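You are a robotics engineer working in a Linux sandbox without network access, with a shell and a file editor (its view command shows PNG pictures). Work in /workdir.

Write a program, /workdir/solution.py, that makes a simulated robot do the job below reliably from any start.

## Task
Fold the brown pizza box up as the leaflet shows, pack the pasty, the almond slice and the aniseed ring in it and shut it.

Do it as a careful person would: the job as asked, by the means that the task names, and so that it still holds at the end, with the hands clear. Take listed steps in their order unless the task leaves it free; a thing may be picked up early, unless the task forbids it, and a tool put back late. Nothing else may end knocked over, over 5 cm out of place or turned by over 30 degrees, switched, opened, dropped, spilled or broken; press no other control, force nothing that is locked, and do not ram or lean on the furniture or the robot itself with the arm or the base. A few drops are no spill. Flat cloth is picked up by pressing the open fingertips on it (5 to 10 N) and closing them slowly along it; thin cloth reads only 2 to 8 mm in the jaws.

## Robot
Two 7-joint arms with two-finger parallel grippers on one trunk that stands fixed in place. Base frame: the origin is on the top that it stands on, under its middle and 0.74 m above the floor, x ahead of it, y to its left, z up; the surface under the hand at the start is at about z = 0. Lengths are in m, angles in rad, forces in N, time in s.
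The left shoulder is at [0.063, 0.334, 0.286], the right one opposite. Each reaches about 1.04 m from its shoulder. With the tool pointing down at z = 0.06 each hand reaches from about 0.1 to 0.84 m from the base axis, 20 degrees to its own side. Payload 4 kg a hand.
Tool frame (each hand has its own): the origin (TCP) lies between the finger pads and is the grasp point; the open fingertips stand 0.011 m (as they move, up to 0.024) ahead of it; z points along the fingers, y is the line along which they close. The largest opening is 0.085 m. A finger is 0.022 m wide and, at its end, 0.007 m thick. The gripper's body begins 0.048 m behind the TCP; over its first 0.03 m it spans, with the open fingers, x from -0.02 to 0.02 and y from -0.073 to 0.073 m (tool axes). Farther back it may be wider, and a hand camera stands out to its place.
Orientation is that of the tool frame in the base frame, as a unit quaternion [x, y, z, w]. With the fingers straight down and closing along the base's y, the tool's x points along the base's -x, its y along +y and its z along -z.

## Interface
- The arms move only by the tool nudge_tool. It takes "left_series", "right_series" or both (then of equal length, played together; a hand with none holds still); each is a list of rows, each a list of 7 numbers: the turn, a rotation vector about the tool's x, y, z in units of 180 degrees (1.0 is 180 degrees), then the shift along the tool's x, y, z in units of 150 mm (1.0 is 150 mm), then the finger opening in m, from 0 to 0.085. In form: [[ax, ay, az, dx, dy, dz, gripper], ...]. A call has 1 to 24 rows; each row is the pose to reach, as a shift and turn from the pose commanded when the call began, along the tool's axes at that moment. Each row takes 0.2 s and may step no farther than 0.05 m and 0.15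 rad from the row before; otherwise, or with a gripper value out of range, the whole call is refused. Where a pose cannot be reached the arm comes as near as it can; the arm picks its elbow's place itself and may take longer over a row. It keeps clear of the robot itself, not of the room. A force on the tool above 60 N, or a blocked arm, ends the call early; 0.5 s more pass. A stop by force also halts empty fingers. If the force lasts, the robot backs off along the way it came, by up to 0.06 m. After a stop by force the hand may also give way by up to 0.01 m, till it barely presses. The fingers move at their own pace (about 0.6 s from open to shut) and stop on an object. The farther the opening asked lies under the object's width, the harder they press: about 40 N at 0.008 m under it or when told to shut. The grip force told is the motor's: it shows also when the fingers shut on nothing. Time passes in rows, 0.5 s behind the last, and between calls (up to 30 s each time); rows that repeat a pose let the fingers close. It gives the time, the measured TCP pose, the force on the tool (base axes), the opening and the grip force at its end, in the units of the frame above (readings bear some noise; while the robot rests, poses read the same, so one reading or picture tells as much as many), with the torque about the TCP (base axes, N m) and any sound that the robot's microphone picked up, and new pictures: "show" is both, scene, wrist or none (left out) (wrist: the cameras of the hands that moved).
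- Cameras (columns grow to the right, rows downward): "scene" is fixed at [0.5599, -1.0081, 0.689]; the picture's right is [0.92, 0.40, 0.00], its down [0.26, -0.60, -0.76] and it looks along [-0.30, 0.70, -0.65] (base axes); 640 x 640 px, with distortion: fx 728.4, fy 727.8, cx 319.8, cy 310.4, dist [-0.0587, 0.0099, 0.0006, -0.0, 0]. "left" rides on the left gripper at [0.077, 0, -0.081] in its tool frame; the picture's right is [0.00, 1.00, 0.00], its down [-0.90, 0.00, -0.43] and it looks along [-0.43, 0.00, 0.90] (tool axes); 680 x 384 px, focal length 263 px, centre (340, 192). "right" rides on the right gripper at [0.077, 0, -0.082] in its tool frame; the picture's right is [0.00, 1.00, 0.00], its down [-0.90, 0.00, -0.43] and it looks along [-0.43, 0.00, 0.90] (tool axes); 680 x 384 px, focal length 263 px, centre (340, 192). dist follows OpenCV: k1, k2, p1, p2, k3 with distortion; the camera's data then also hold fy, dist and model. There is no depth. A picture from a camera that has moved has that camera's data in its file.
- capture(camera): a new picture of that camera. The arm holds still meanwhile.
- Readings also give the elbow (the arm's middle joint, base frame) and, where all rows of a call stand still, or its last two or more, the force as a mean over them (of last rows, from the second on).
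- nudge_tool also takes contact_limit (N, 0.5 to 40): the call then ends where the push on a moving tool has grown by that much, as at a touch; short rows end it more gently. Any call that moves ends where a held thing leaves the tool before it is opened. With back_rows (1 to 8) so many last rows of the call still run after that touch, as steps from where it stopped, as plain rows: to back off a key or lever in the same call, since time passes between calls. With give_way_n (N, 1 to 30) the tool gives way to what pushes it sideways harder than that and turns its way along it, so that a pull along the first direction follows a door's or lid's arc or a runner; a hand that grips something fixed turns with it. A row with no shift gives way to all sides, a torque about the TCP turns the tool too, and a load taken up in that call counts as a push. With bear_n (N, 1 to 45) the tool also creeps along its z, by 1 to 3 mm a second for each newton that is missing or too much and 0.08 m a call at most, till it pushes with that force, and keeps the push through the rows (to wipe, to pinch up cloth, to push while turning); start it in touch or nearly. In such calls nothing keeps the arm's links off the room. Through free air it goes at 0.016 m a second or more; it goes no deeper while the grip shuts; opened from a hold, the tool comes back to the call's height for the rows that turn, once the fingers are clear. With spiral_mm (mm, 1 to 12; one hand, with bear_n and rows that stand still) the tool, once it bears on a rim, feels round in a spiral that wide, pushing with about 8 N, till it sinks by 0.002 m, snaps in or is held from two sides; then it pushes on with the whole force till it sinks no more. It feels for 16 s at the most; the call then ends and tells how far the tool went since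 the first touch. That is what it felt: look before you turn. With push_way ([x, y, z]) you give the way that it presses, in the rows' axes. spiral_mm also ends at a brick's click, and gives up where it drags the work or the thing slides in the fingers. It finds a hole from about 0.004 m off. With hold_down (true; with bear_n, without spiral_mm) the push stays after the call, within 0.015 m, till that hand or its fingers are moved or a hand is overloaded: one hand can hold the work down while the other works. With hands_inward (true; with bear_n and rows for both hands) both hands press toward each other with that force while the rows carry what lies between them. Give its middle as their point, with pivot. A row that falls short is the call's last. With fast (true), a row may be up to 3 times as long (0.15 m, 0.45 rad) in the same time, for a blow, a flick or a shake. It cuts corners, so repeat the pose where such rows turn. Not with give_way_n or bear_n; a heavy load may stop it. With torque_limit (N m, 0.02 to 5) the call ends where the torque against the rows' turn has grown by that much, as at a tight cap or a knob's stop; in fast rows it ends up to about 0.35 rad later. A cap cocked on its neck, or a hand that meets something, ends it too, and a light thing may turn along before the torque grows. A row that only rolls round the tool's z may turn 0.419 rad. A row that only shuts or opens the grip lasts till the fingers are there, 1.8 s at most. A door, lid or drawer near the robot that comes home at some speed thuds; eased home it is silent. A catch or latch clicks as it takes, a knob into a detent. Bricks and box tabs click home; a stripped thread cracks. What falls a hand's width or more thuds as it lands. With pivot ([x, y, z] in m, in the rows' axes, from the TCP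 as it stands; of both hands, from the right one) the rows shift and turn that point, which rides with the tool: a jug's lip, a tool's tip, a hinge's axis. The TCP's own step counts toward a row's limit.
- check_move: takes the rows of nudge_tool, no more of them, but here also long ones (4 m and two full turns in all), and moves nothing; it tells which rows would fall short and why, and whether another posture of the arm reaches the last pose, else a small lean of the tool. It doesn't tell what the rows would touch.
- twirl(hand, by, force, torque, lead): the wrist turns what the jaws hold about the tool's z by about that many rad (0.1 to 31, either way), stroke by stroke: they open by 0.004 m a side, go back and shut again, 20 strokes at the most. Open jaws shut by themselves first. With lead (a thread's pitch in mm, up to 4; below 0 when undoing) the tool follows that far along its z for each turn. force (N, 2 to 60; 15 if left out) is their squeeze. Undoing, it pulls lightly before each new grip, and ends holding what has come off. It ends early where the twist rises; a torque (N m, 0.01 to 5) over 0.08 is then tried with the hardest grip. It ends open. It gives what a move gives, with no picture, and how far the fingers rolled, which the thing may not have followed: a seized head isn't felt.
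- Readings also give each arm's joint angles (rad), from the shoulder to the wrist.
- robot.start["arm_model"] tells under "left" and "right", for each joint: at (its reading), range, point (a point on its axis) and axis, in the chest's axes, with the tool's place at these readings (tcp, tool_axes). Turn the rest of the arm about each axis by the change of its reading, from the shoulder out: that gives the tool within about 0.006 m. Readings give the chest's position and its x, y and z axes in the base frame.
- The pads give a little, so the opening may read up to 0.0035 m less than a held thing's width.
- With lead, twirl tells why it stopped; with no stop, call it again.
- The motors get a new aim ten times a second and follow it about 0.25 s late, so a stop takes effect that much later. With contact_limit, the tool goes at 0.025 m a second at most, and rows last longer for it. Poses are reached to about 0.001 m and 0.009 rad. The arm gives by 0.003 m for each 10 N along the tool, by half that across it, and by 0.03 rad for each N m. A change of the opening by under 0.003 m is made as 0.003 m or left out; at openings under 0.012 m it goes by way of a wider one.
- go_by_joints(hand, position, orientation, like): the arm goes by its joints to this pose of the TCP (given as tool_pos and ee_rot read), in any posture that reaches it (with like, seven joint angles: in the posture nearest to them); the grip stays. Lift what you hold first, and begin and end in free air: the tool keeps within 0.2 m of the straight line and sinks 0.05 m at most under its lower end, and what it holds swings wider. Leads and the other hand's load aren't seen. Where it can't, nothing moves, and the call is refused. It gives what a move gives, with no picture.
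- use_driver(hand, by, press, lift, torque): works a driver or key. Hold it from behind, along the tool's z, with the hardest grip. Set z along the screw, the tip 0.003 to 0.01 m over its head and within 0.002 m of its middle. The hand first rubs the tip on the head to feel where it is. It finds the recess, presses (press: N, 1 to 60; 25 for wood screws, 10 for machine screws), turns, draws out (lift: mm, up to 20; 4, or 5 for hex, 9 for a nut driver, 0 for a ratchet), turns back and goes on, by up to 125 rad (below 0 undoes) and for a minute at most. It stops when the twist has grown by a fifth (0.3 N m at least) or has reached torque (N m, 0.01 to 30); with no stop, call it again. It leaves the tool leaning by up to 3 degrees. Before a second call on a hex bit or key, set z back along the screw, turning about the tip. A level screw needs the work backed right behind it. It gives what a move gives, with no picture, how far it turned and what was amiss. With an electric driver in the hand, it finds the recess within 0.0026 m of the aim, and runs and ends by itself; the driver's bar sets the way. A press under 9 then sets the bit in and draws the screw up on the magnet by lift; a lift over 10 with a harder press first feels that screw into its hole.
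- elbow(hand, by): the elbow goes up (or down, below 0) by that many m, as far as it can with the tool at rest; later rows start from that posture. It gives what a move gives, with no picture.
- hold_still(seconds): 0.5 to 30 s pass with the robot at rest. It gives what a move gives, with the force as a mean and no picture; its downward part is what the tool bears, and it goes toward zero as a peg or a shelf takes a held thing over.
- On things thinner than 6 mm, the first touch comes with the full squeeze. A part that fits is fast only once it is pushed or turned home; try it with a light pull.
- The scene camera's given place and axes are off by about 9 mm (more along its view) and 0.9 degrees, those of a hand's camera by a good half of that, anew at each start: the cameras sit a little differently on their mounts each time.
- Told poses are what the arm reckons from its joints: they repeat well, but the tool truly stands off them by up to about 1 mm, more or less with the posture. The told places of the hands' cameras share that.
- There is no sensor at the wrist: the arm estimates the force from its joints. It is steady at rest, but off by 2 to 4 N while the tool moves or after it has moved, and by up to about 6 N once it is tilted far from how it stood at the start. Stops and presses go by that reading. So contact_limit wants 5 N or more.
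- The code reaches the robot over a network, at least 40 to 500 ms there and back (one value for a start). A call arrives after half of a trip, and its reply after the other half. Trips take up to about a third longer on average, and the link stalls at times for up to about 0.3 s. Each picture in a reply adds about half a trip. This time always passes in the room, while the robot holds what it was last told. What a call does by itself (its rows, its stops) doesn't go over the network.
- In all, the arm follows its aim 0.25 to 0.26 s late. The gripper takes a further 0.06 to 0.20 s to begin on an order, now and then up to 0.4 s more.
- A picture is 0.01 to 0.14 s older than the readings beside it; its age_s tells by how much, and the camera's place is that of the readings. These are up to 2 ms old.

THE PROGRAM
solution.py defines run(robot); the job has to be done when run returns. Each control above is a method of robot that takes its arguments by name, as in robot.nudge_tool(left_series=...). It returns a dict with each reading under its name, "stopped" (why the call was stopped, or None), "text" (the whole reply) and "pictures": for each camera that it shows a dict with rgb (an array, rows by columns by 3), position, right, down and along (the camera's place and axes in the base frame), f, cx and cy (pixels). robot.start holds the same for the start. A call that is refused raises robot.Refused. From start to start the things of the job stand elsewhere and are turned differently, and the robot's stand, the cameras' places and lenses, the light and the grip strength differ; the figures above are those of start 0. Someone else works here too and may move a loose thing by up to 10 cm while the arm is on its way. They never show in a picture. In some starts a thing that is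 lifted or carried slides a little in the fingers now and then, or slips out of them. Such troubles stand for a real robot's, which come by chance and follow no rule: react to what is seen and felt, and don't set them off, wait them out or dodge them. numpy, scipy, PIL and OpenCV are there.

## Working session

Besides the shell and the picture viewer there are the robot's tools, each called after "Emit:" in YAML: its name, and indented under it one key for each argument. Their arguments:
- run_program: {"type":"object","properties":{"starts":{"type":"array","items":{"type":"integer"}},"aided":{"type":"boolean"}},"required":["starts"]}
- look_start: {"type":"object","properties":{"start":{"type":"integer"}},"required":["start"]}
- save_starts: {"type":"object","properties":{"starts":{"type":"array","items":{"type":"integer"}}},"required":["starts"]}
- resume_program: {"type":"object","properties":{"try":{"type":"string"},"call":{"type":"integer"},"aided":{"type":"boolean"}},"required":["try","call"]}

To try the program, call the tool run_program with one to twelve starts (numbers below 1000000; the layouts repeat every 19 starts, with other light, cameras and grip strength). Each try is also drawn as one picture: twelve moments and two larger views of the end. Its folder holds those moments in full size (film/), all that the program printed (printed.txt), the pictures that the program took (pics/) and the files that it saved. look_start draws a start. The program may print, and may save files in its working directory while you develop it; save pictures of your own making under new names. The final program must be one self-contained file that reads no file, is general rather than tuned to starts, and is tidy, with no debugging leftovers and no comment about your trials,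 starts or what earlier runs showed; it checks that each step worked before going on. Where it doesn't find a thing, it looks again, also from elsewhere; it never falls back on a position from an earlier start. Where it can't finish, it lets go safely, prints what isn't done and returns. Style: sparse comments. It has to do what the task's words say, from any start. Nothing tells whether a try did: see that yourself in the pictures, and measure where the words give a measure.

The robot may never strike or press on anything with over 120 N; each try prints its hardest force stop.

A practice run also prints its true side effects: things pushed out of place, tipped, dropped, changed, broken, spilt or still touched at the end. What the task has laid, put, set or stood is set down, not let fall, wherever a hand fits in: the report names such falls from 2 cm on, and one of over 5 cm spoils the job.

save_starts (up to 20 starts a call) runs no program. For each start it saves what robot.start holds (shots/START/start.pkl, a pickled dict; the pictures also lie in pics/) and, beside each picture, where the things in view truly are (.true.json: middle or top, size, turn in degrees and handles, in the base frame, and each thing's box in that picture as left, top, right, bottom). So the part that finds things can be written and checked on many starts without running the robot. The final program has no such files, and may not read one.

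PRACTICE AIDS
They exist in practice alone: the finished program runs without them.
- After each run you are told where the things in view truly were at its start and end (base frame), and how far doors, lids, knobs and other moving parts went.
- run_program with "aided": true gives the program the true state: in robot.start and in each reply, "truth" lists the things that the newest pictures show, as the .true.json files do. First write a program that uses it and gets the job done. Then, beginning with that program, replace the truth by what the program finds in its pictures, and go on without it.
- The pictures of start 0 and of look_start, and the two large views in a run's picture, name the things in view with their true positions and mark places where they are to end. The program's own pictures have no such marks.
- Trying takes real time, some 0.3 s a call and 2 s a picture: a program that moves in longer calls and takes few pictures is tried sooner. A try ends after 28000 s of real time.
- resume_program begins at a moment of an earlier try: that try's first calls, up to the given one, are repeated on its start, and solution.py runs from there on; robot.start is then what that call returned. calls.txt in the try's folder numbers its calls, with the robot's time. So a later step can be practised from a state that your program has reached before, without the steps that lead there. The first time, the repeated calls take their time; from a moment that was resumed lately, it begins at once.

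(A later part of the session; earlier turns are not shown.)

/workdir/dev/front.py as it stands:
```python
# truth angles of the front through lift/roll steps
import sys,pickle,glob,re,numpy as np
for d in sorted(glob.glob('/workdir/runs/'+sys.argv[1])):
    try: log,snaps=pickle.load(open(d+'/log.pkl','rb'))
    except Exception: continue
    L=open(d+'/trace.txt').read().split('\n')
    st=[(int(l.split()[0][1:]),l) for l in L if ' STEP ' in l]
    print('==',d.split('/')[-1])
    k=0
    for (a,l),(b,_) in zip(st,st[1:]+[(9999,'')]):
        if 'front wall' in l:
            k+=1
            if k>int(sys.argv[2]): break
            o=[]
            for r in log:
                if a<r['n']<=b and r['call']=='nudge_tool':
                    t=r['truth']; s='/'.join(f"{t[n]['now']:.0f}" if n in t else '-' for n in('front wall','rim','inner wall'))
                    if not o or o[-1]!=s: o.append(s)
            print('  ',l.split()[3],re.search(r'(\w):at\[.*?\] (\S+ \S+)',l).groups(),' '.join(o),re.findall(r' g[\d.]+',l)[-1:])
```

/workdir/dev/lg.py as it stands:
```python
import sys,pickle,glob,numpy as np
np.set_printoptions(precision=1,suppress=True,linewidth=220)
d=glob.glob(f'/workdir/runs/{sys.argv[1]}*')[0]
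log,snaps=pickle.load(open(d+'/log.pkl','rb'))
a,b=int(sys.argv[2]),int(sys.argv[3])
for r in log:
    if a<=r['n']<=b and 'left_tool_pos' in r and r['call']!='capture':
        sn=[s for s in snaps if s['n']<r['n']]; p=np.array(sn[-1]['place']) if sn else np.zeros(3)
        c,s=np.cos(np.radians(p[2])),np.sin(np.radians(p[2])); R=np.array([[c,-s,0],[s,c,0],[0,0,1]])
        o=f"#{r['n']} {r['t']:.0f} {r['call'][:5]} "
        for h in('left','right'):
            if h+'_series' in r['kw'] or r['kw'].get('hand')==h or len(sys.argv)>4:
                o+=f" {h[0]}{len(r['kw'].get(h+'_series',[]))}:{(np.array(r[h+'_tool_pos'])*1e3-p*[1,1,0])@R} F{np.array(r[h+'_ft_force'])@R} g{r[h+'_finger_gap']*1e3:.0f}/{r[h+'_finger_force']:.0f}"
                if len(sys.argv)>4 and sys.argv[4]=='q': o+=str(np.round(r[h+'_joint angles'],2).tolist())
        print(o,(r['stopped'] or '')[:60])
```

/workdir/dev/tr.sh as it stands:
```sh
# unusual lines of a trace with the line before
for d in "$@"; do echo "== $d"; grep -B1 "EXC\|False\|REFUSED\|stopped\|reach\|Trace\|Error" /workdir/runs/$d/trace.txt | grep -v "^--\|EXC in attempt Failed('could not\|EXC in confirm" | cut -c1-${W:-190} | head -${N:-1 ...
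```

```bash
cd /workdir; wc -l src/*.py; timeout 120 python dev/front.py '061_*' 4
```

```text
   87 src/10_base.py
  158 src/20_arm.py
  135 src/30_box.py
  299 src/40_moves.py
  119 src/45_steps.py
  329 src/50_plan.py
  285 src/60_see.py
  158 src/70_rig.py
  312 src/80_job.py
 1882 total
== 061_start38
   fold ('r', 'tilt5@-90 cam-180') 0/-0/-0 0/0/0 78/16/21 39/8/13 []
   roll ('r', 'tilt15@-90 cam180') 39/8/13 91/72/31 90/71/109 90/76/104 89/84/94 [' g9.2']
== 061_start39
   fold ('r', 'tilt5@-90 cam-180') 0/0/-0 0/0/0 78/17/22 39/8/13 []
   roll ('r', 'tilt15@-90 cam180') 39/8/13 91/74/30 90/72/109 90/72/108 90/81/99 89/82/96 [' g9.2']
== 061_start40
   fold ('r', 'tilt5@-90 cam0') 0/-0/-0 78/16/20 39/8/12 []
   roll ('r', 'tilt15@-90 cam0') 39/8/12 91/74/28 90/71/109 90/72/109 90/81/99 89/82/97 [' g9.2']
== 061_start41
   fold ('r', 'tilt5@-90 cam0') 0/-0/-0 0/0/-0 78/23/13 39/13/7 []
   roll ('r', 'tilt15@-90 cam0') 39/13/7 91/81/18 90/71/109 90/80/100 89/81/98 [' g9.2']
== 061_start42
   fold ('r', 'tilt5@-90 cam-180') 0/-0/-0 0/0/0 76/20/20 38/10/11 []
   roll ('r', 'tilt15@-90 cam180') 38/10/11 90/76/26 90/72/109 90/72/108 90/78/102 89/84/95 [' g9.2']
== 061_start45
   fold ('l', 'tilt5@-90 cam-180') 0/0/-0 75/18/23 37/8/12 []
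   roll ('l', 'tilt15@-90 cam180') 37/8/12 90/72/29 90/71/110 90/71/109 90/76/104 89/82/96 [' g9.2']
== 061_start46
   fold ('r', 'tilt5@-90 cam-180') 0/-0/-0 0/0/-0 68/28/28 33/12/13 []
   roll ('r', 'tilt15@-90 cam180') 33/12/13 91/73/29 90/71/109 90/80/100 89/82/96 [' g9.3']
== 061_start49
   fold ('r', 'tilt5@-90 cam0') 0/-0/-0 0/0/-0 0/0/0 77/22/16 38/12/9 []
   roll ('r', 'tilt15@-90 cam0') 38/12/9 91/78/22 90/71/110 90/76/104 89/81/98 [' g9.2']
== 061_start52
   fold ('r', 'tilt13@-22 cam1') 0/0/-0 0/-0/-0 0/0/0 76/24/15 38/12/8 []
   roll ('r', 'tilt15@-90 cam0') 38/12/8 91/81/20 90/72/108 90/77/103 89/82/97 [' g9.2']
== 061_start53
   fold ('r', 'tilt5@-90 cam-180') 0/-0/-0 77/19/20 38/9/11 []
   roll ('r', 'tilt18@-124 cam177') 38/9/11 91/36/24 86/73/21 88/72/18 91/65/15 52/41/11 [' g36.6']
   roll ('r', 'tilt9@-90 cam180') 52/41/11 []
   roll ('r', 'tilt9@-90 cam180') 52/41/11 []
== 061_start54
   fold ('r', 'tilt5@-90 cam0') 0/0/-0 78/18/21 38/9/12 []
   roll ('r', 'tilt18@-56 cam3') 38/9/12 91/73/28 90/72/109 90/72/108 90/81/100 89/82/96 [' g9.2']
== 061_start56
   fold ('l', 'tilt5@-90 cam-180') 0/0/0 77/20/19 38/10/11 []
   roll ('l', 'tilt15@-90 cam180') 38/10/11 91/77/26 90/71/109 90/75/105 89/80/98 [' g9.4']
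```

```bash
cd /workdir; timeout 100 sh dev/tr.sh 061_start53 061_start54 061_start52
```

```text
== 061_start53
#169 393s STEP roll in the front wall r:at[   0. -178.] tilt18@-124 cam177 l:at[25.  0.] tilt38@-0 cam0 g36.6 g36.6
#190 432s     False [ 297.5 -482.3   99.3] err[ 1.  -1.  -0.2] fw=52 wt=49(41) iw=19(11)
#190 432s   look right 400
#195 449s     False [ 297.  -479.7   99.4] err[ 0.5  1.6 -0.1] fw=51 iw=61(11)
#210 477s   look left 400
#215 493s   EXC in measure Failed('the box is not in sight')
#215 493s   EXC in attempt Failed('the box is not in sight')
#231 544s   look left 400
#236 560s   EXC in measure Failed('the box is not in sight')
#236 560s   EXC in attempt Failed('the box is not in sight')
#261 641s   look right 400 g9.2 g9.2
#281 695s     False [ 267.4 -478.4    3.8] err[ 0.4 -0.2 -0.1] fw=53 wt=56(41) iw=94(69)
#281 695s   look right 400
#286 707s     False [ 267.9 -477.8    3.9] err[0.9 0.5 0. ] fw=53 wt=55(41) iw=59(69)
== 061_start54
#299 728s STEP fold in the flap r:at[ 35. 342.] tilt5@90 cam180 l:at[ -0. 175.] tilt38@-90 cam-0
#300 728s REFUSED go_by_joints it found no way there; nothing moved [0.1 9N] [1.7 17N] [0.2 19N] [2.1 6N]
#325 805s SLIDE
#328 840s REFUSED go_by_joints it found no way there; nothing moved
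#382 987s STEP crease the left wing l:at[-120.  265.] tilt13@112 cam89 r:at[ 35. 215.] tilt38@-0 cam0
#384 999s REFUSED go_by_joints it found no way there; nothing moved
#386 1003s REFUSED go_by_joints it found no way there; nothing moved
#393 1020s REFUSED go_by_joints it found no way there; nothing moved
#396 1030s REFUSED go_by_joints it found no way there; nothing moved
#401 1044s REFUSED go_by_joints it found no way there; nothing moved
#402 1049s   EXC in attempt Failed('the arms find no free way')
#406 1049s STEP crease the left wing l:at[-120.  265.] tilt13@112 cam-91 r:at[ 35. 215.] tilt38@-0 cam0
#408 1059s REFUSED go_by_joints it found no way there; nothing moved
#409 1059s REFUSED go_by_joints it found no way there; nothing moved
== 061_start52
#413 1079s    grip 51.9 2.8
#415 1084s   ! stopped in row 15 (right hand): the held thing left the tool; the commanded pose is now the measured one
#415 1084s   EXC in carry Failed('a pastry slipped from the fingers')
#452 1174s   look right 290 ani1.93e[ 1.2 -1.7]
#455 1178s     False [ 307.8 -477.    -3.7] err[ 3.8 -1.5  0.7] bw=47 lid=31 rw=56(53) lw=56(53)
```

```bash
cd /workdir
cat src/40_moves.py
```

```text
# ---------------------------------------------------------------- moves, in the box's frame

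Way = namedtuple('Way', 'pose gap force at pause check', defaults=[np.zeros(3), np.zeros(3), 0, None])
Move = namedtuple('Move', 'ways merit')
EASY = 24


def touch(at, axes, gap=0, spot=(0, 0), force=(0, 0, 0), pause=0):
    """A waypoint: a spot of the fingertips is at a point and pushes there with a force."""
    at = np.array(at, float)
    pose = pose_of(at - axes @ [*spot, tip_length(gap)], axes)
    return Way(pose, gap, np.array(force, float), at, pause)


def felt(way):
    """The waypoints that follow are shifted to where this touch truly is."""
    return way._replace(check='touch')


def enforced(way):
    """The waypoints that follow make up for what the hand falls short here."""
    return way._replace(check='place')


def squeezed(way):
    """The fingers shut here for as long as the card gives, and have to press it flat."""
    return way._replace(check='grip', gap=0)


def unhindered(way):
    """The move has failed if anything holds the hand back here."""
    return way._replace(check='free')


def moved(way, frame):
    return way._replace(pose=frame @ way.pose, force=frame[:3, :3] @ way.force,
                        at=carried(frame, way.at[None])[0])


def corner(axes, toward, thickness=7):
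    """The spot of the shut fingers that stands out farthest in a direction."""
    return np.sign(np.round(toward @ axes[:, :2], 3)) * [11, thickness]


def pad(axes, side, distance):
    """The lowest spot of a fingertip at a distance from the hand's middle."""
    return corner(axes, -Z)[0], np.sign(side @ axes[:, 1]) * distance


def hold(at, axes, force):
    spot, clear = corner(axes, -Z), 9 + 0.4 * max(0, at[1] - 110)
    return ([touch((*at, z), axes, 0, spot) for z in (max(75, clear + 25), clear, 9)]
            + [touch((*at, 2.5), axes, 0, spot, part * force) for part in (0, 0.3, 0.65, 1)])


def holds(middle, spread, force):
    return [Move(hold(middle + spread * ray(toward), down(toward + roll, tilt, toward), force), EASY)
            for toward in range(0, 360, 30) for tilt in (20, 38) for roll in (180, 0, 90, -90)]


def edge_finger(name, gap, along, roll, lean):
    """Makes the waypoints of an open finger's pad from its distance to a crease and its height."""
    outward = PANELS[name].outward
    heading = np.degrees(np.arctan2(outward[1], outward[0]))
    hinge = PANELS[name].hinge + along * abs(np.cross(Z, outward))

    def finger(where, force=(0, 0), tilt=5, pause=0):
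        axes = down(heading + roll, tilt, heading) @ turn(Y, lean)
        return touch(hinge + where[0] * outward + where[1] * Z, axes, gap, pad(axes, outward, gap / 2),
                     force[0] * outward + force[1] * Z, pause)

    return finger


def lift_edge(finger, width, push, top, clear=65):
    """Lifts a flat panel by pressing on its edge, so that it stays off the table."""
    def lifting(angle, pause=0):
        force = -push * ray(angle) + min(210, 16 * angle) / width * ray(angle + 90)
        return finger(width * ray(angle) + (0, 0.3), force, pause=pause)

    return [finger((width + 10, clear)), finger((width + 8, 8)), felt(finger((width + 7, 0), (0, -7))),
            finger((width + 6, 0), (0, -1)), finger((width + 1, 0), (0, -1)), finger((width, 0), (-7, -1)),
            *[felt(finger((width, 0), (-push, 0)))] * 2,
            *(lifting(top * part) for part in (0.08, 0.2, 0.35, 0.5, 0.67, 0.83)), lifting(top, 1)]


def crease(name, width, along, roll, lean, top, last_push, pause):
    """Lifts a panel and bends it past upright, since it springs back."""
    finger = edge_finger(name, 60, along, roll, lean)
    clear = 105 if PANELS[name].parent == 'lid' else 65

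    def pushing(angle):
        return finger((width * cos(angle) + 1.4 * sin(angle), max(0.5, width * (sin(angle) - 0.25))),
                      (-7.5, 0))

    def bending(angle, push, pause=0):
        return finger((width - 8) * ray(angle) + 1.4 * ray(angle - 90) + (0, 1.4),
                      push * ray(angle + 90), 0, pause)

    return [*lift_edge(finger, width, 18, 50, clear),
            finger((width, 21)), finger((width + 9, 10)), finger((width + 7, 0.5)),
            *map(pushing, (15, 30, 44, 56, 70, 85)),
            *(bending(angle, 8.5) for angle in range(95, top - 10, 13)),
            bending(top - 6, (8.5 + last_push) / 2), enforced(bending(top, last_push)),
            bending(top, last_push, pause), bending(top - 15, 4), bending(min(110, top - 20), 2),
            finger((20, 28), tilt=0), finger((20, clear), tilt=0)]


def creases(name, width, spots, *bend):
    return [Move(crease(name, width, along, roll, lean, *bend), EASY - 0.7 * abs(lean))
            for lean in (0, 12, -12, 24, -24) for along in spots for roll in (90, -90)]


def tuck_ear(side, end, axes):
    """The shut fingers swing an ear of an upright side inward."""
    fingers = np.array([(x, y, -z) for z in range(0, 36, 5) for x in (-11, 11)
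                        for y in np.array([-1, 1]) * min(12, 7 + z / 2)]) @ axes.T
    height = 10 - fingers[:, 2].min()
    fingers = fingers[fingers[:, 2] + height < 36]

    def swung(angle, outside=0, above=0, pause=0):
        along = np.array([-side * sin(angle), end * cos(angle), 0])
        ahead = np.array([-side * cos(angle), -end * sin(angle), 0])
        leading = special.softmax(fingers @ ahead / 2) @ fingers
        at = (side * (HALF_WIDTH + outside), end * 88.2, height + above) + (33 - leading @ along) * along
        return touch(at - (1.4 + (fingers @ ahead).max()) * ahead, axes, pause=pause)

    return [swung(0, 36, 50), swung(0, 36), *map(swung, range(0, 150, 21)), unhindered(swung(150)),
            swung(150, pause=4.5), swung(110), swung(80), swung(70, 0, 50)]


def ear_tucks(side, end):
    """An ear that is pushed at its top digs in below, so the wrist had better not lead."""
    leans = [(0, 0)] + [(tilt, toward) for tilt in (12, 25) for toward in range(0, 360, 45)]
    return [Move(tuck_ear(side, end, down(roll, tilt, toward)),
                 EASY - 0.25 * tilt - 9 * (tilt * ray(toward) @ (2 * side, end) < 0))
            for tilt, toward in leans for roll in (90, -90, 0, 180)]


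def front_point(wall, roll, length):
    """A point on the outside of the inner wall, as distance to the front and height."""
    rim = min(max(roll / 2, roll - 11), np.interp(roll, [150, 180], [97, 90]))
    return ((HALF_DEPTH, 1.4) + WALL * ray(wall) + RIM * ray(wall + rim)
            + length * ray(wall + roll) + 1.4 * ray(wall + roll - 90))


def raise_front(roll, lean):
    """Creases the rim a little, to get a pad behind the edge, and by that pushes the front wall up."""
    finger, width = edge_finger('rim', 45, 0, roll, lean), RIM + 35

    def pushing(wall, rim, pause=0):
        x, z = WALL * ray(wall) + width * ray(wall + rim)
        return finger((x - WALL, max(0.5, z - 10)), (-4, 0), pause=pause)

    return [*lift_edge(finger, width, 15, 48),
            finger((width, 22)), finger((width + 9, 10)), finger((width + 7, 0.5)),
            *(pushing(*folds) for folds in ((0, 14), (3, 24), (6, 35), (11, 44), (22, 46), (34, 46),
                                            (46, 44), (58, 42), (68, 40, 1))),
            finger((10, 50)), finger((35, 45)), finger((55, 70))]


def roll_front(wall, roll, camera_side, lean):
    """Stands the raised front wall up, rolls the inner wall over the ears and rubs its tabs into the slots."""
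    def finger(where, distance, gap, tilt, force=(0, 0), pause=0):
        axes = down(camera_side, tilt, -90) @ turn(Y, lean)
        return touch((0, -where[0], where[1]), axes, gap, pad(axes, Y, distance),
                     (0, -force[0], force[1]), pause)

    def knuckle(where, gap=0, force=(0, 0)):
        return finger(where, gap / 2 + 7, gap, np.interp(roll, [55, 90], [12, -14]), force)

    def pinching(roll):
        where, tilt = front_point(90, roll, 23.5), np.interp(roll, [110, 180], [15, 0])
        gap = (np.interp(roll, [68, 103], [103, 93]) - where[0]) / cos(tilt)
        return finger(where, gap / 2, gap, tilt, (0, -7 * sin(roll)))

    def cupping(wall, gap=70, push=3, back=0):
        where = (HALF_DEPTH, 1.4) + 34 * ray(wall) + 1.4 * ray(wall - 90) + back * ray(60)
        return finger(where, -gap / 2, gap, 30, push * ray(wall + 90))

    def astride(height, gap, push=0, pause=0):
        return finger((93, height), -gap / 2, gap, 0, (0, -push), pause)

    def rubbing(height, gap, push=0):
        return finger((88.5, height), 0, gap, 0, (0, -push), 1)

    arc, bent = np.linspace(wall - 25, 90, 7), max(55, roll)
    if roll < 80:
        ways = [knuckle((178, 75)), knuckle((176, front_point(arc[0], roll, 22)[1])),
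                *(knuckle(front_point(angle, roll, 22), 0, 3 * ray(angle + 110)) for angle in arc),
                *(knuckle(front_point(92, bent, 28), gap, 5 * ray(182 + bent)) for gap in range(0, 37, 4))]
    else:
        ways = [cupping(arc[0], push=0, back=75), cupping(arc[0], push=0), *map(cupping, arc[1:]),
                *(cupping(92, gap) for gap in (62, 54, 48, 42, 36))]
    return [*ways, *(pinching(angle) for angle in (68, 80, 90, 100, 110, 125, 140, 150) if angle > bent),
            astride(14, 24, 5, 0.2), astride(11, 28, 7, 0.4), astride(4.5, 28, 13, 0.6), astride(5, 24, 4),
            squeezed(astride(5, 15, pause=2)), rubbing(5, 17), rubbing(15, 17), rubbing(15, 5), rubbing(10, 5, 12),
            rubbing(5, 5, 18), rubbing(5, 17, 6), rubbing(6, 30),
            finger((98, 8), 0, 60, 0, pause=0.6), finger((98, 80), 0, 60, 0)]


def press_rim(axes):
    """Pushes the rolled wall down until its tabs click into the floor."""
    spot = corner(axes, -Z) / 2
    return [touch((0, -86.5, z), axes, 0, spot, -push * Z, pause) for z, push, pause in (
        (75, 0, 0), (46, 0, 0), (41, 5, 0.5), (41, 12, 0.3), (41, 22, 0.3), (41, 35, 4),
        (41, 15, 0), (41, 0, 0), (100, 0, 0))]


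def lid_point(wall, lid, length, inward=0):
    """A point of the lid, at a length from its crease and some way toward its inner face."""
    return np.array([0, *((HALF_DEPTH, 1.4) + WALL * ray(wall) + length * ray(wall + lid)
                          + inward * ray(wall + lid + 90))])


def prise_lid(along, roll, lean):
    """Lifts the flat lid by its edge, so that it stays far enough up for the fingers."""
    finger, width = edge_finger('lid', 50, along, roll, lean), LID + FLAP
    return [*lift_edge(finger, width, 10, 42),
            *(finger(width * ray(angle), -push * ray(angle)) for angle, push in ((34, 9), (26, 7), (18, 5))),
            finger((width + 8, 55)), finger((width + 8, 110))]


def raise_lid(wall, lid, end, camera_side, lean, pause):
    """Stands the lid up by its end, then pushes the back wall upright from behind."""
    def tilted(tilt):
        return turn(X, -tilt) @ turn(Y, lean) @ down(camera_side)

    def lifting(wall, lid, push=0, beyond=0, above=0):
        axes = tilted(np.interp(wall + lid, [30, 80], [20, 44]))
        under = np.interp(wall + lid, [20, 55], [22, 38]) * axes[:, 2]
        at = lid_point(wall, lid, end, -1.4) + under + (0, beyond, above)
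        return touch(at, axes, 0, corner(axes, -Y, 12), (0, *-push * ray(wall + lid)))

    def behind(wall, lid, length, push=0, pause=0):
        axes = tilted(44)
        return touch(lid_point(wall, lid, length, -1.4), axes, 0, corner(axes, -Y),
                     (0, *push * ray(wall + 100)), pause)

    return [lifting(wall, lid, 0, 20, 50), lifting(wall, lid, 0, 20), lifting(wall, lid, 2),
            *(lifting(*folds) for folds in np.linspace((wall, lid, 3), (12, 62, 0), 8)[1:]),
            behind(8, 77, end - 42), behind(6, 79, 90), behind(8, 72, 25),
            behind(20, 66, 22, 3), behind(35, 58, 20, 5), behind(50, 52, 20, 5), behind(65, 48, 20, 5),
            behind(78, 46, 20, 5), behind(93, 44, 20, 6, pause),
            behind(70, 40, 20), behind(50, 35, 20), behind(30, 30, 20), behind(10, 35, 50),
            touch((0, 270, 150), tilted(25))]


def lay_back(wall, lid, axes):
    """Presses the raised lid down to the table again."""
    def pressing(part, length=178, above=1.4, pause=0):
        return touch(lid_point(wall * part, lid * part, length, above), axes, 0, corner(axes, Y),
                     pause=pause)

    return [pressing(1, 240, 25), pressing(1, 178, 25), *map(pressing, (1, 0.8, 0.6, 0.4, 0.2)),
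            pressing(0.1, pause=2), pressing(0.3), pressing(0.3, 178, 60)]


def carry_lid(side, wall, lid, wing, camera_side, tilt):
    """One hand's half of bringing the lid forward with its wings pressed in."""
    def on_wing(wall, lid, wing, push=0, outside=0, above=0):
        axes = (turn(X, tilt + np.interp(wall + lid, [95, 122], [0, 30])) @ turn(Y, 16 * side)
                @ down(camera_side))
        at = lid_point(wall, lid, 141, 24 * sin(wing)) + (side * (83.4 + 28 * cos(wing) + outside), 0, above)
        return touch(at, axes, 0, corner(axes, -side * X), -side * push * X)

    return [on_wing(wall, lid, wing, 0, 25, 60), on_wing(wall, lid, wing, 0, 20),
            *(on_wing(wall, lid, *tuck) for tuck in np.linspace((wing, 0), (92, 7), 6)),
            *(on_wing(*folds, 92, 7) for folds in np.linspace((wall, lid), (58, 37), 5)[1:]),
            *(on_wing(*folds, 92, 7) for folds in ((67, 42), (76, 46), (83, 50), (90, 55), (90, 60))),
            on_wing(90, 60, 90, 4), on_wing(90, 60, 85, 0, 3), on_wing(90, 60, 85, 0, 25, 20)]


def press_lid(axes):
    def pressing(lid, push=0, pause=0):
        return touch(lid_point(90, lid, 128, -1.4), axes, 0, corner(axes, -Z), -push * Z, pause)

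    return [touch((0, -5, 165), axes), *map(pressing, (55, 65, 75, 82)), pressing(90, 2),
            pressing(90, 10, 7), pressing(90), pressing(80), touch((0, -30, 150), axes)]


def carry_food(start, via, end, twist, lean, level, width, gap):
    """Down to a pastry, easing any close neighbour aside, and low over the wall; in the base frame."""
    def hand(at, height, gap=width, pause=0):
        return touch((*at[:2], height + 11 * sin(abs(lean))), down(at[2]) @ turn(Y, lean), gap, pause=pause)

    via, end = np.r_[via[:2], start[2] + 0.7 * twist], np.r_[end[:2], start[2] + twist]
    clear, spread = max(gap, width + 12), hand(start, level + 15, min(85, width + 30), 0.4)
    return [hand(start, 75, gap), hand(start, level + 28, gap), hand(start, level + 15, gap),
            spread, spread._replace(gap=clear), hand(start, level + 3)._replace(gap=clear),
            *(hand(at, 51) for at in [*np.linspace(start, via, 9), *np.linspace(via, end, 4)[1:]]),
            hand(end, CARD + 4), hand(end, 75)]


def grip_wall(at, axes):
    spot = corner(axes, -Z)[0], 0
    return [touch((*at, 70), axes, 24, spot), touch((*at, 16), axes, 24, spot)]
```

```bash
cd /workdir; sed -n '/#169 /,$p' runs/061_start53/trace.txt | cut -c1-220 | head -90
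```

```text
#169 393s     True [ 307.5 -478.4   99.3] err[ 0.5  1.1 -0.3] fw=41(38)
#169 393s STEP roll in the front wall r:at[   0. -178.] tilt18@-124 cam177 l:at[25.  0.] tilt38@-0 cam0 g36.6 g36.6
#190 432s     False [ 297.5 -482.3   99.3] err[ 1.  -1.  -0.2] fw=52 wt=49(41) iw=19(11)
#190 432s   look right 400
#195 449s     False [ 297.  -479.7   99.4] err[ 0.5  1.6 -0.1] fw=51 iw=61(11)
#195 449s   EXC in attempt Failed('could not roll in the front wall')
#199 452s STEP roll in the front wall r:at[   0. -160.] tilt9@-90 cam180 l:at[25.  0.] tilt38@-0 cam180
#205 464s   look right 400
#210 477s   look left 400
#215 493s   EXC in measure Failed('the box is not in sight')
#215 493s   EXC in attempt Failed('the box is not in sight')
#219 517s STEP roll in the front wall r:at[   0. -160.] tilt9@-90 cam180 l:at[25.  0.] tilt38@-0 cam180
#226 531s   look right 400
#231 544s   look left 400
#236 560s   EXC in measure Failed('the box is not in sight')
#236 560s   EXC in attempt Failed('the box is not in sight')
#240 584s SLIDE
#253 625s     [ 267.7 -478.3    4. ] err[ 0.9 -0.3  0.1] iw=51(11)
#253 625s STEP roll in the front wall r:at[   0. -160.] tilt9@-90 cam0 l:at[ 0. 50.] tilt38@90 cam-90
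#261 641s   look right 400 g9.2 g9.2
#281 695s     False [ 267.4 -478.4    3.8] err[ 0.4 -0.2 -0.1] fw=53 wt=56(41) iw=94(69)
#281 695s   look right 400
#286 707s     False [ 267.9 -477.8    3.9] err[0.9 0.5 0. ] fw=53 wt=55(41) iw=59(69)
#286 707s   EXC in attempt Failed('could not roll in the front wall')
#290 710s STEP roll in the front wall r:at[   0. -160.] tilt9@-90 cam0 l:at[ 0. 50.] tilt38@90 cam-90 g9.2 g9.2
#310 755s     False [ 267.4 -478.6    3.8] err[ 0.4 -0.1  0. ] fw=54 wt=58(41) iw=94(71)
#310 755s   look right 400
#315 766s     False [ 267.9 -477.9    3.9] err[0.9 0.6 0.1] fw=53 wt=57(41) iw=59(71)
#315 766s   EXC in attempt Failed('could not roll in the front wall')
#319 769s STEP roll in the front wall r:at[   0. -160.] tilt13@-140 cam-2 l:at[ 0. 50.] tilt20@90 cam-90 g9.2 g9.2
#339 814s     False [ 268.  -478.8    3.8] err[ 1.  -0.3  0.1] fw=54 wt=77(41) iw=98(71)
#339 814s   look right 400
#344 825s     False [ 267.7 -478.6    3.8] err[ 0.7 -0.1  0.1] fw=54 wt=50(41) iw=61(71)
#344 825s   EXC in attempt Failed('could not roll in the front wall')
#348 828s STEP roll in the front wall r:at[   0. -160.] tilt13@-40 cam2 l:at[ 0. 50.] tilt20@90 cam-90 g9.2 g9.2
#368 873s     False [ 267.9 -479.2    3.8] err[ 0.9 -0.4 -0. ] fw=54(52) wt=78(41) iw=98(71)
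#368 873s   look right 400
#373 883s     False [ 267.9 -478.3    3.8] err[ 0.9  0.5 -0.1] fw=53 wt=56(41) iw=60(71)
#373 883s   EXC in attempt Failed('could not roll in the front wall')
#377 886s STEP roll in the front wall r:at[   0. -160.] tilt13@-40 cam-178 l:at[ 0. 50.] tilt38@90 cam-0 g9.2 g9.2
#397 938s     False [ 266.9 -480.3    3.7] err[ 0.4 -0.8 -0.2] fw=54(52) wt=73(41) iw=95(71)
#397 938s   look right 400
#402 948s     False [ 267.4 -479.6    3.9] err[ 1.1 -0.2  0.1] fw=54 wt=58(41) iw=62(71)
#402 948s   EXC in attempt Failed('could not roll in the front wall')
```

View /workdir/runs/061_start53/film.png

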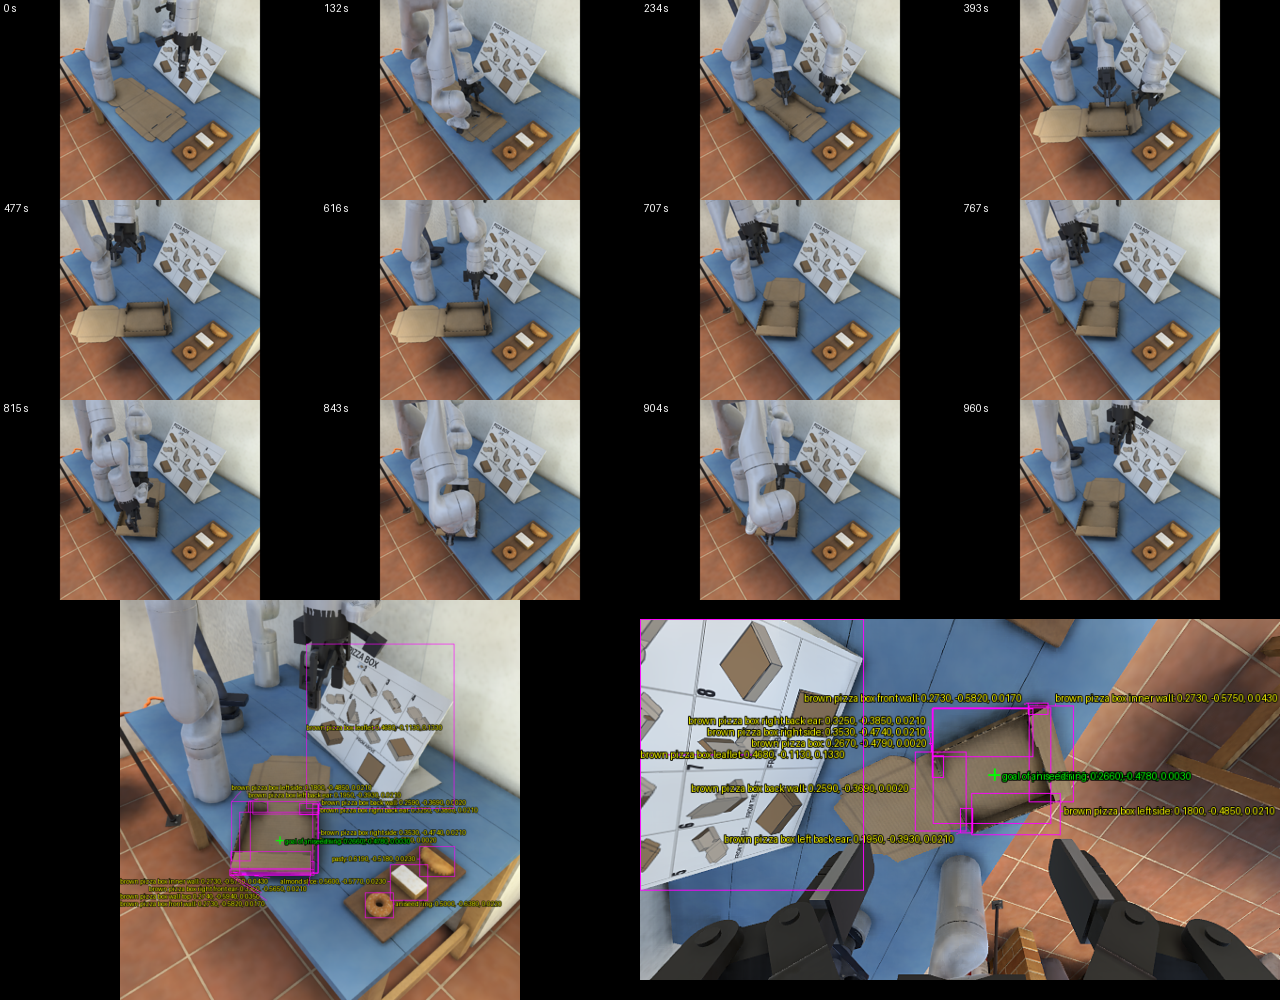

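```bash
cd /workdir; timeout 100 python dev/lg.py 061_start53 169 191 a | cut -c1-260; echo; timeout 100 python dev/lg.py 061_start54 165 200 a | cut -c1-260 | head -60
```

```text
#170 398 nudge  l0:[ 29.2  -0.3 100.6] F[ 3.2 -0.  -0.3] g0/24 r1:[  -0.5 -162.    93.2] F[ 2.5  3.4 -0.5] g0/24 
#171 400 go_by  l0:[ 29.2  -0.4 100.7] F[ 3.3  0.1 -0.4] g0/24 r0:[   6.4 -190.1   98.5] F[1.6 2.5 1.6] g0/25 
#172 401 go_by  l0:[ 31.2  -0.3 100.6] F[ 2.6  0.2 -0.5] g0/25 r0:[   6.9 -190.3   98.7] F[1.9 1.9 1.3] g0/25 
#176 405 nudge  l4:[30.9 -0.7 34.3] F[ 3.8 -0.  -0.4] g0/25 r0:[   7.8 -189.7   98.7] F[1.8 1.9 1.4] g0/24 
#179 407 nudge  l5:[31.   0.1 28.3] F[ 4.7  1.4 27.2] g0/21 r0:[   7.8 -189.6   99. ] F[1.8 1.9 1.2] g0/25 
#180 413 nudge  l0:[31.   0.2 28.3] F[ 4.5  1.2 27.1] g0/21 r24:[  6.8 -84.1  56.1] F[ 1.5 -0.5  9.2] g38/2 
#181 419 nudge  l0:[31.   0.1 28.3] F[ 4.4  1.4 27. ] g0/21 r24:[  7.2 -83.8  32.6] F[1.8 1.1 5.7] g37/6 
#182 419 nudge  l0:[31.   0.1 28.3] F[ 4.4  1.4 26.9] g0/21 r1:[  7.2 -83.8  32.6] F[2.  1.1 5.8] g37/5 
#183 422 nudge  l0:[30.9  0.1 28.3] F[ 4.3  1.3 26.9] g0/21 r11:[  7.2 -83.9  32.6] F[1.9 1.1 5.8] g37/5 
#184 423 nudge  l2:[30.9  0.  28.8] F[3.6 0.1 1.2] g0/21 r2:[  7.1 -82.8  33.9] F[1.  0.4 4. ] g36/4 
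#185 429 nudge  l0:[30.9  0.  28.8] F[ 3.8 -0.   1. ] g0/21 r1:[  6.5 -84.   35.1] F[-0.1 -1.2  5.1] g54/1 
#186 430 nudge  l0:[30.7 -0.1 28.8] F[ 3.1 -0.   1. ] g0/21 r3:[  7.2 -83.6  97.5] F[2.7 1.3 1.3] g50/0 
#187 432 nudge  l3:[31.9  0.3 99.1] F[ 2.6 -0.   0.9] g0/24 r0:[  7.1 -83.7  97.4] F[1.9 0.6 1.1] g48/0 
#191 444 go_by  l0:[566.1 -80.6 370.3] F[-1.2  0.3  0.3] g0/25 r0:[  7.9 -94.8  97.4] F[1.9 0.9 1.4] g48/0 

#165 416 nudge  l4:[11.4 42.3 35.2] F[-1.   0.  -0.2] g0/28 r0:[   0.1 -160.1   89.1] F[ 1.   1.2 -0.2] g45/0 
#168 418 nudge  l5:[11.3 41.6 28.5] F[ 0.8  8.5 41.1] g0/25 r0:[   0.2 -160.2   89.3] F[ 1.1  1.4 -0.1] g45/0 
#169 420 nudge  l0:[11.3 41.5 28.5] F[ 0.7  8.5 41. ] g0/26 r4:[  -0.7 -157.9   23.8] F[-0.1 -0.2 10.6] g45/1 
#170 421 nudge  l0:[11.3 41.5 28.5] F[ 0.7  8.4 41.1] g0/26 r4:[  -0.6 -149.8   24.1] F[  0.9 -13.    3.9] g46/7 
#171 422 nudge  l0:[11.3 41.5 28.5] F[ 0.7  8.6 41.1] g0/26 r1:[  -0.5 -149.6   24.2] F[ -1.  -15.1   1.1] g47/7 
#172 427 nudge  l0:[11.3 41.5 28.5] F[ 0.6  8.3 40.9] g0/26 r24:[ -0.5 -68.1  89.3] F[ 1.4 -3.4  2.4] g45/1 
#173 430 nudge  l0:[11.2 41.4 28.5] F[ 0.7  8.6 41.2] g0/26 r10:[  -0.4 -162.6   93.9] F[1.3 2.4 0.3] g45/0 
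#174 432 nudge  l9:[ 11.7  41.8 101.6] F[ 0.2  0.7 -2. ] g0/29 r0:[  -0.4 -162.4   93.9] F[ 0.8  2.7 -0.1] g45/0 
#178 438 nudge  l0:[ 11.5  41.6 101.5] F[-0.3  0.3 -1.4] g0/29 r1:[   0.1 -162.3   93.9] F[ 1.1  2.4 -0.1] g0/27 
#179 440 go_by  l0:[ 11.5  41.6 101.4] F[-0.3  0.4 -1.5] g0/29 r0:[  -7.1 -190.2   99.2] F[0.7 1.7 1. ] g0/27 
#180 440 go_by  l0:[ 11.5  41.6 101.5] F[-0.4  0.3 -1.5] g0/29 r0:[  -7.1 -190.2   99.1] F[0.7 1.4 1.2] g0/27 
#184 444 nudge  l4:[11.9 41.7 35.4] F[-0.4 -0.6 -0.2] g0/29 r0:[  -7.2 -190.2   99.1] F[0.6 1.6 1.1] g0/27 
#187 446 nudge  l5:[11.6 41.3 28.2] F[ 1.   2.5 34.1] g0/26 r0:[  -7.2 -190.2   99.2] F[0.7 1.6 1.1] g0/27 
#188 452 nudge  l0:[11.6 41.3 28.2] F[ 0.9  2.7 33.7] g0/25 r24:[ -6.5 -83.6  56.1] F[2.5 0.3 8. ] g34/0 
#189 457 nudge  l0:[11.6 41.1 28.2] F[ 0.1  2.1 32.4] g0/26 r24:[ -7.1 -87.6  30.3] F[ 0.5 -2.2  1. ] g9/29 
#190 458 nudge  l0:[11.6 41.1 28.2] F[ 0.   2.2 32.6] g0/26 r1:[ -7.1 -87.6  30.3] F[-1.  -2.5 -2. ] g9/29 
#191 461 nudge  l0:[11.5 41.2 28.2] F[ 0.9  2.7 34.3] g0/26 r11:[ -7.  -87.6  30.4] F[-1.9 -4.3 -4.6] g9/28 
#192 467 nudge  l0:[11.5 41.1 28.2] F[ 0.3  2.4 33.5] g0/26 r24:[ -6.5 -87.9  38.7] F[ 0.9  3.4 22.4] g10/15 
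#193 472 nudge  l0:[11.5 40.9 28.2] F[ 0.4  2.1 33.5] g0/25 r24:[ -8.1 -97.8  77.2] F[ 0.1  0.9 -0.7] g60/0 
#194 473 nudge  l0:[11.5 40.9 28.2] F[ 0.3  2.2 33.4] g0/26 r1:[ -7.2 -98.1 101.2] F[1.1 0.2 0.3] g60/0 
#195 475 nudge  l9:[ 11.8  41.4 102.1] F[ 0.2  0.7 -1.1] g0/29 r0:[ -7.6 -98.  100.7] F[ 0.7 -0.1  0. ] g60/0 
#199 480 nudge  l0:[ 12.   41.7 101.8] F[-0.1  0.3 -1.1] g0/29 r1:[ -7.6 -97.5 100.6] F[ 0.5 -0.1  0.1] g0/29 
#200 482 go_by  l0:[ 12.1  41.7 101.7] F[-0.1  0.3 -1.1] g0/29 r0:[  0.3 -86.7 100. ] F[-0.6  0.5  1.2] g0/30 
```

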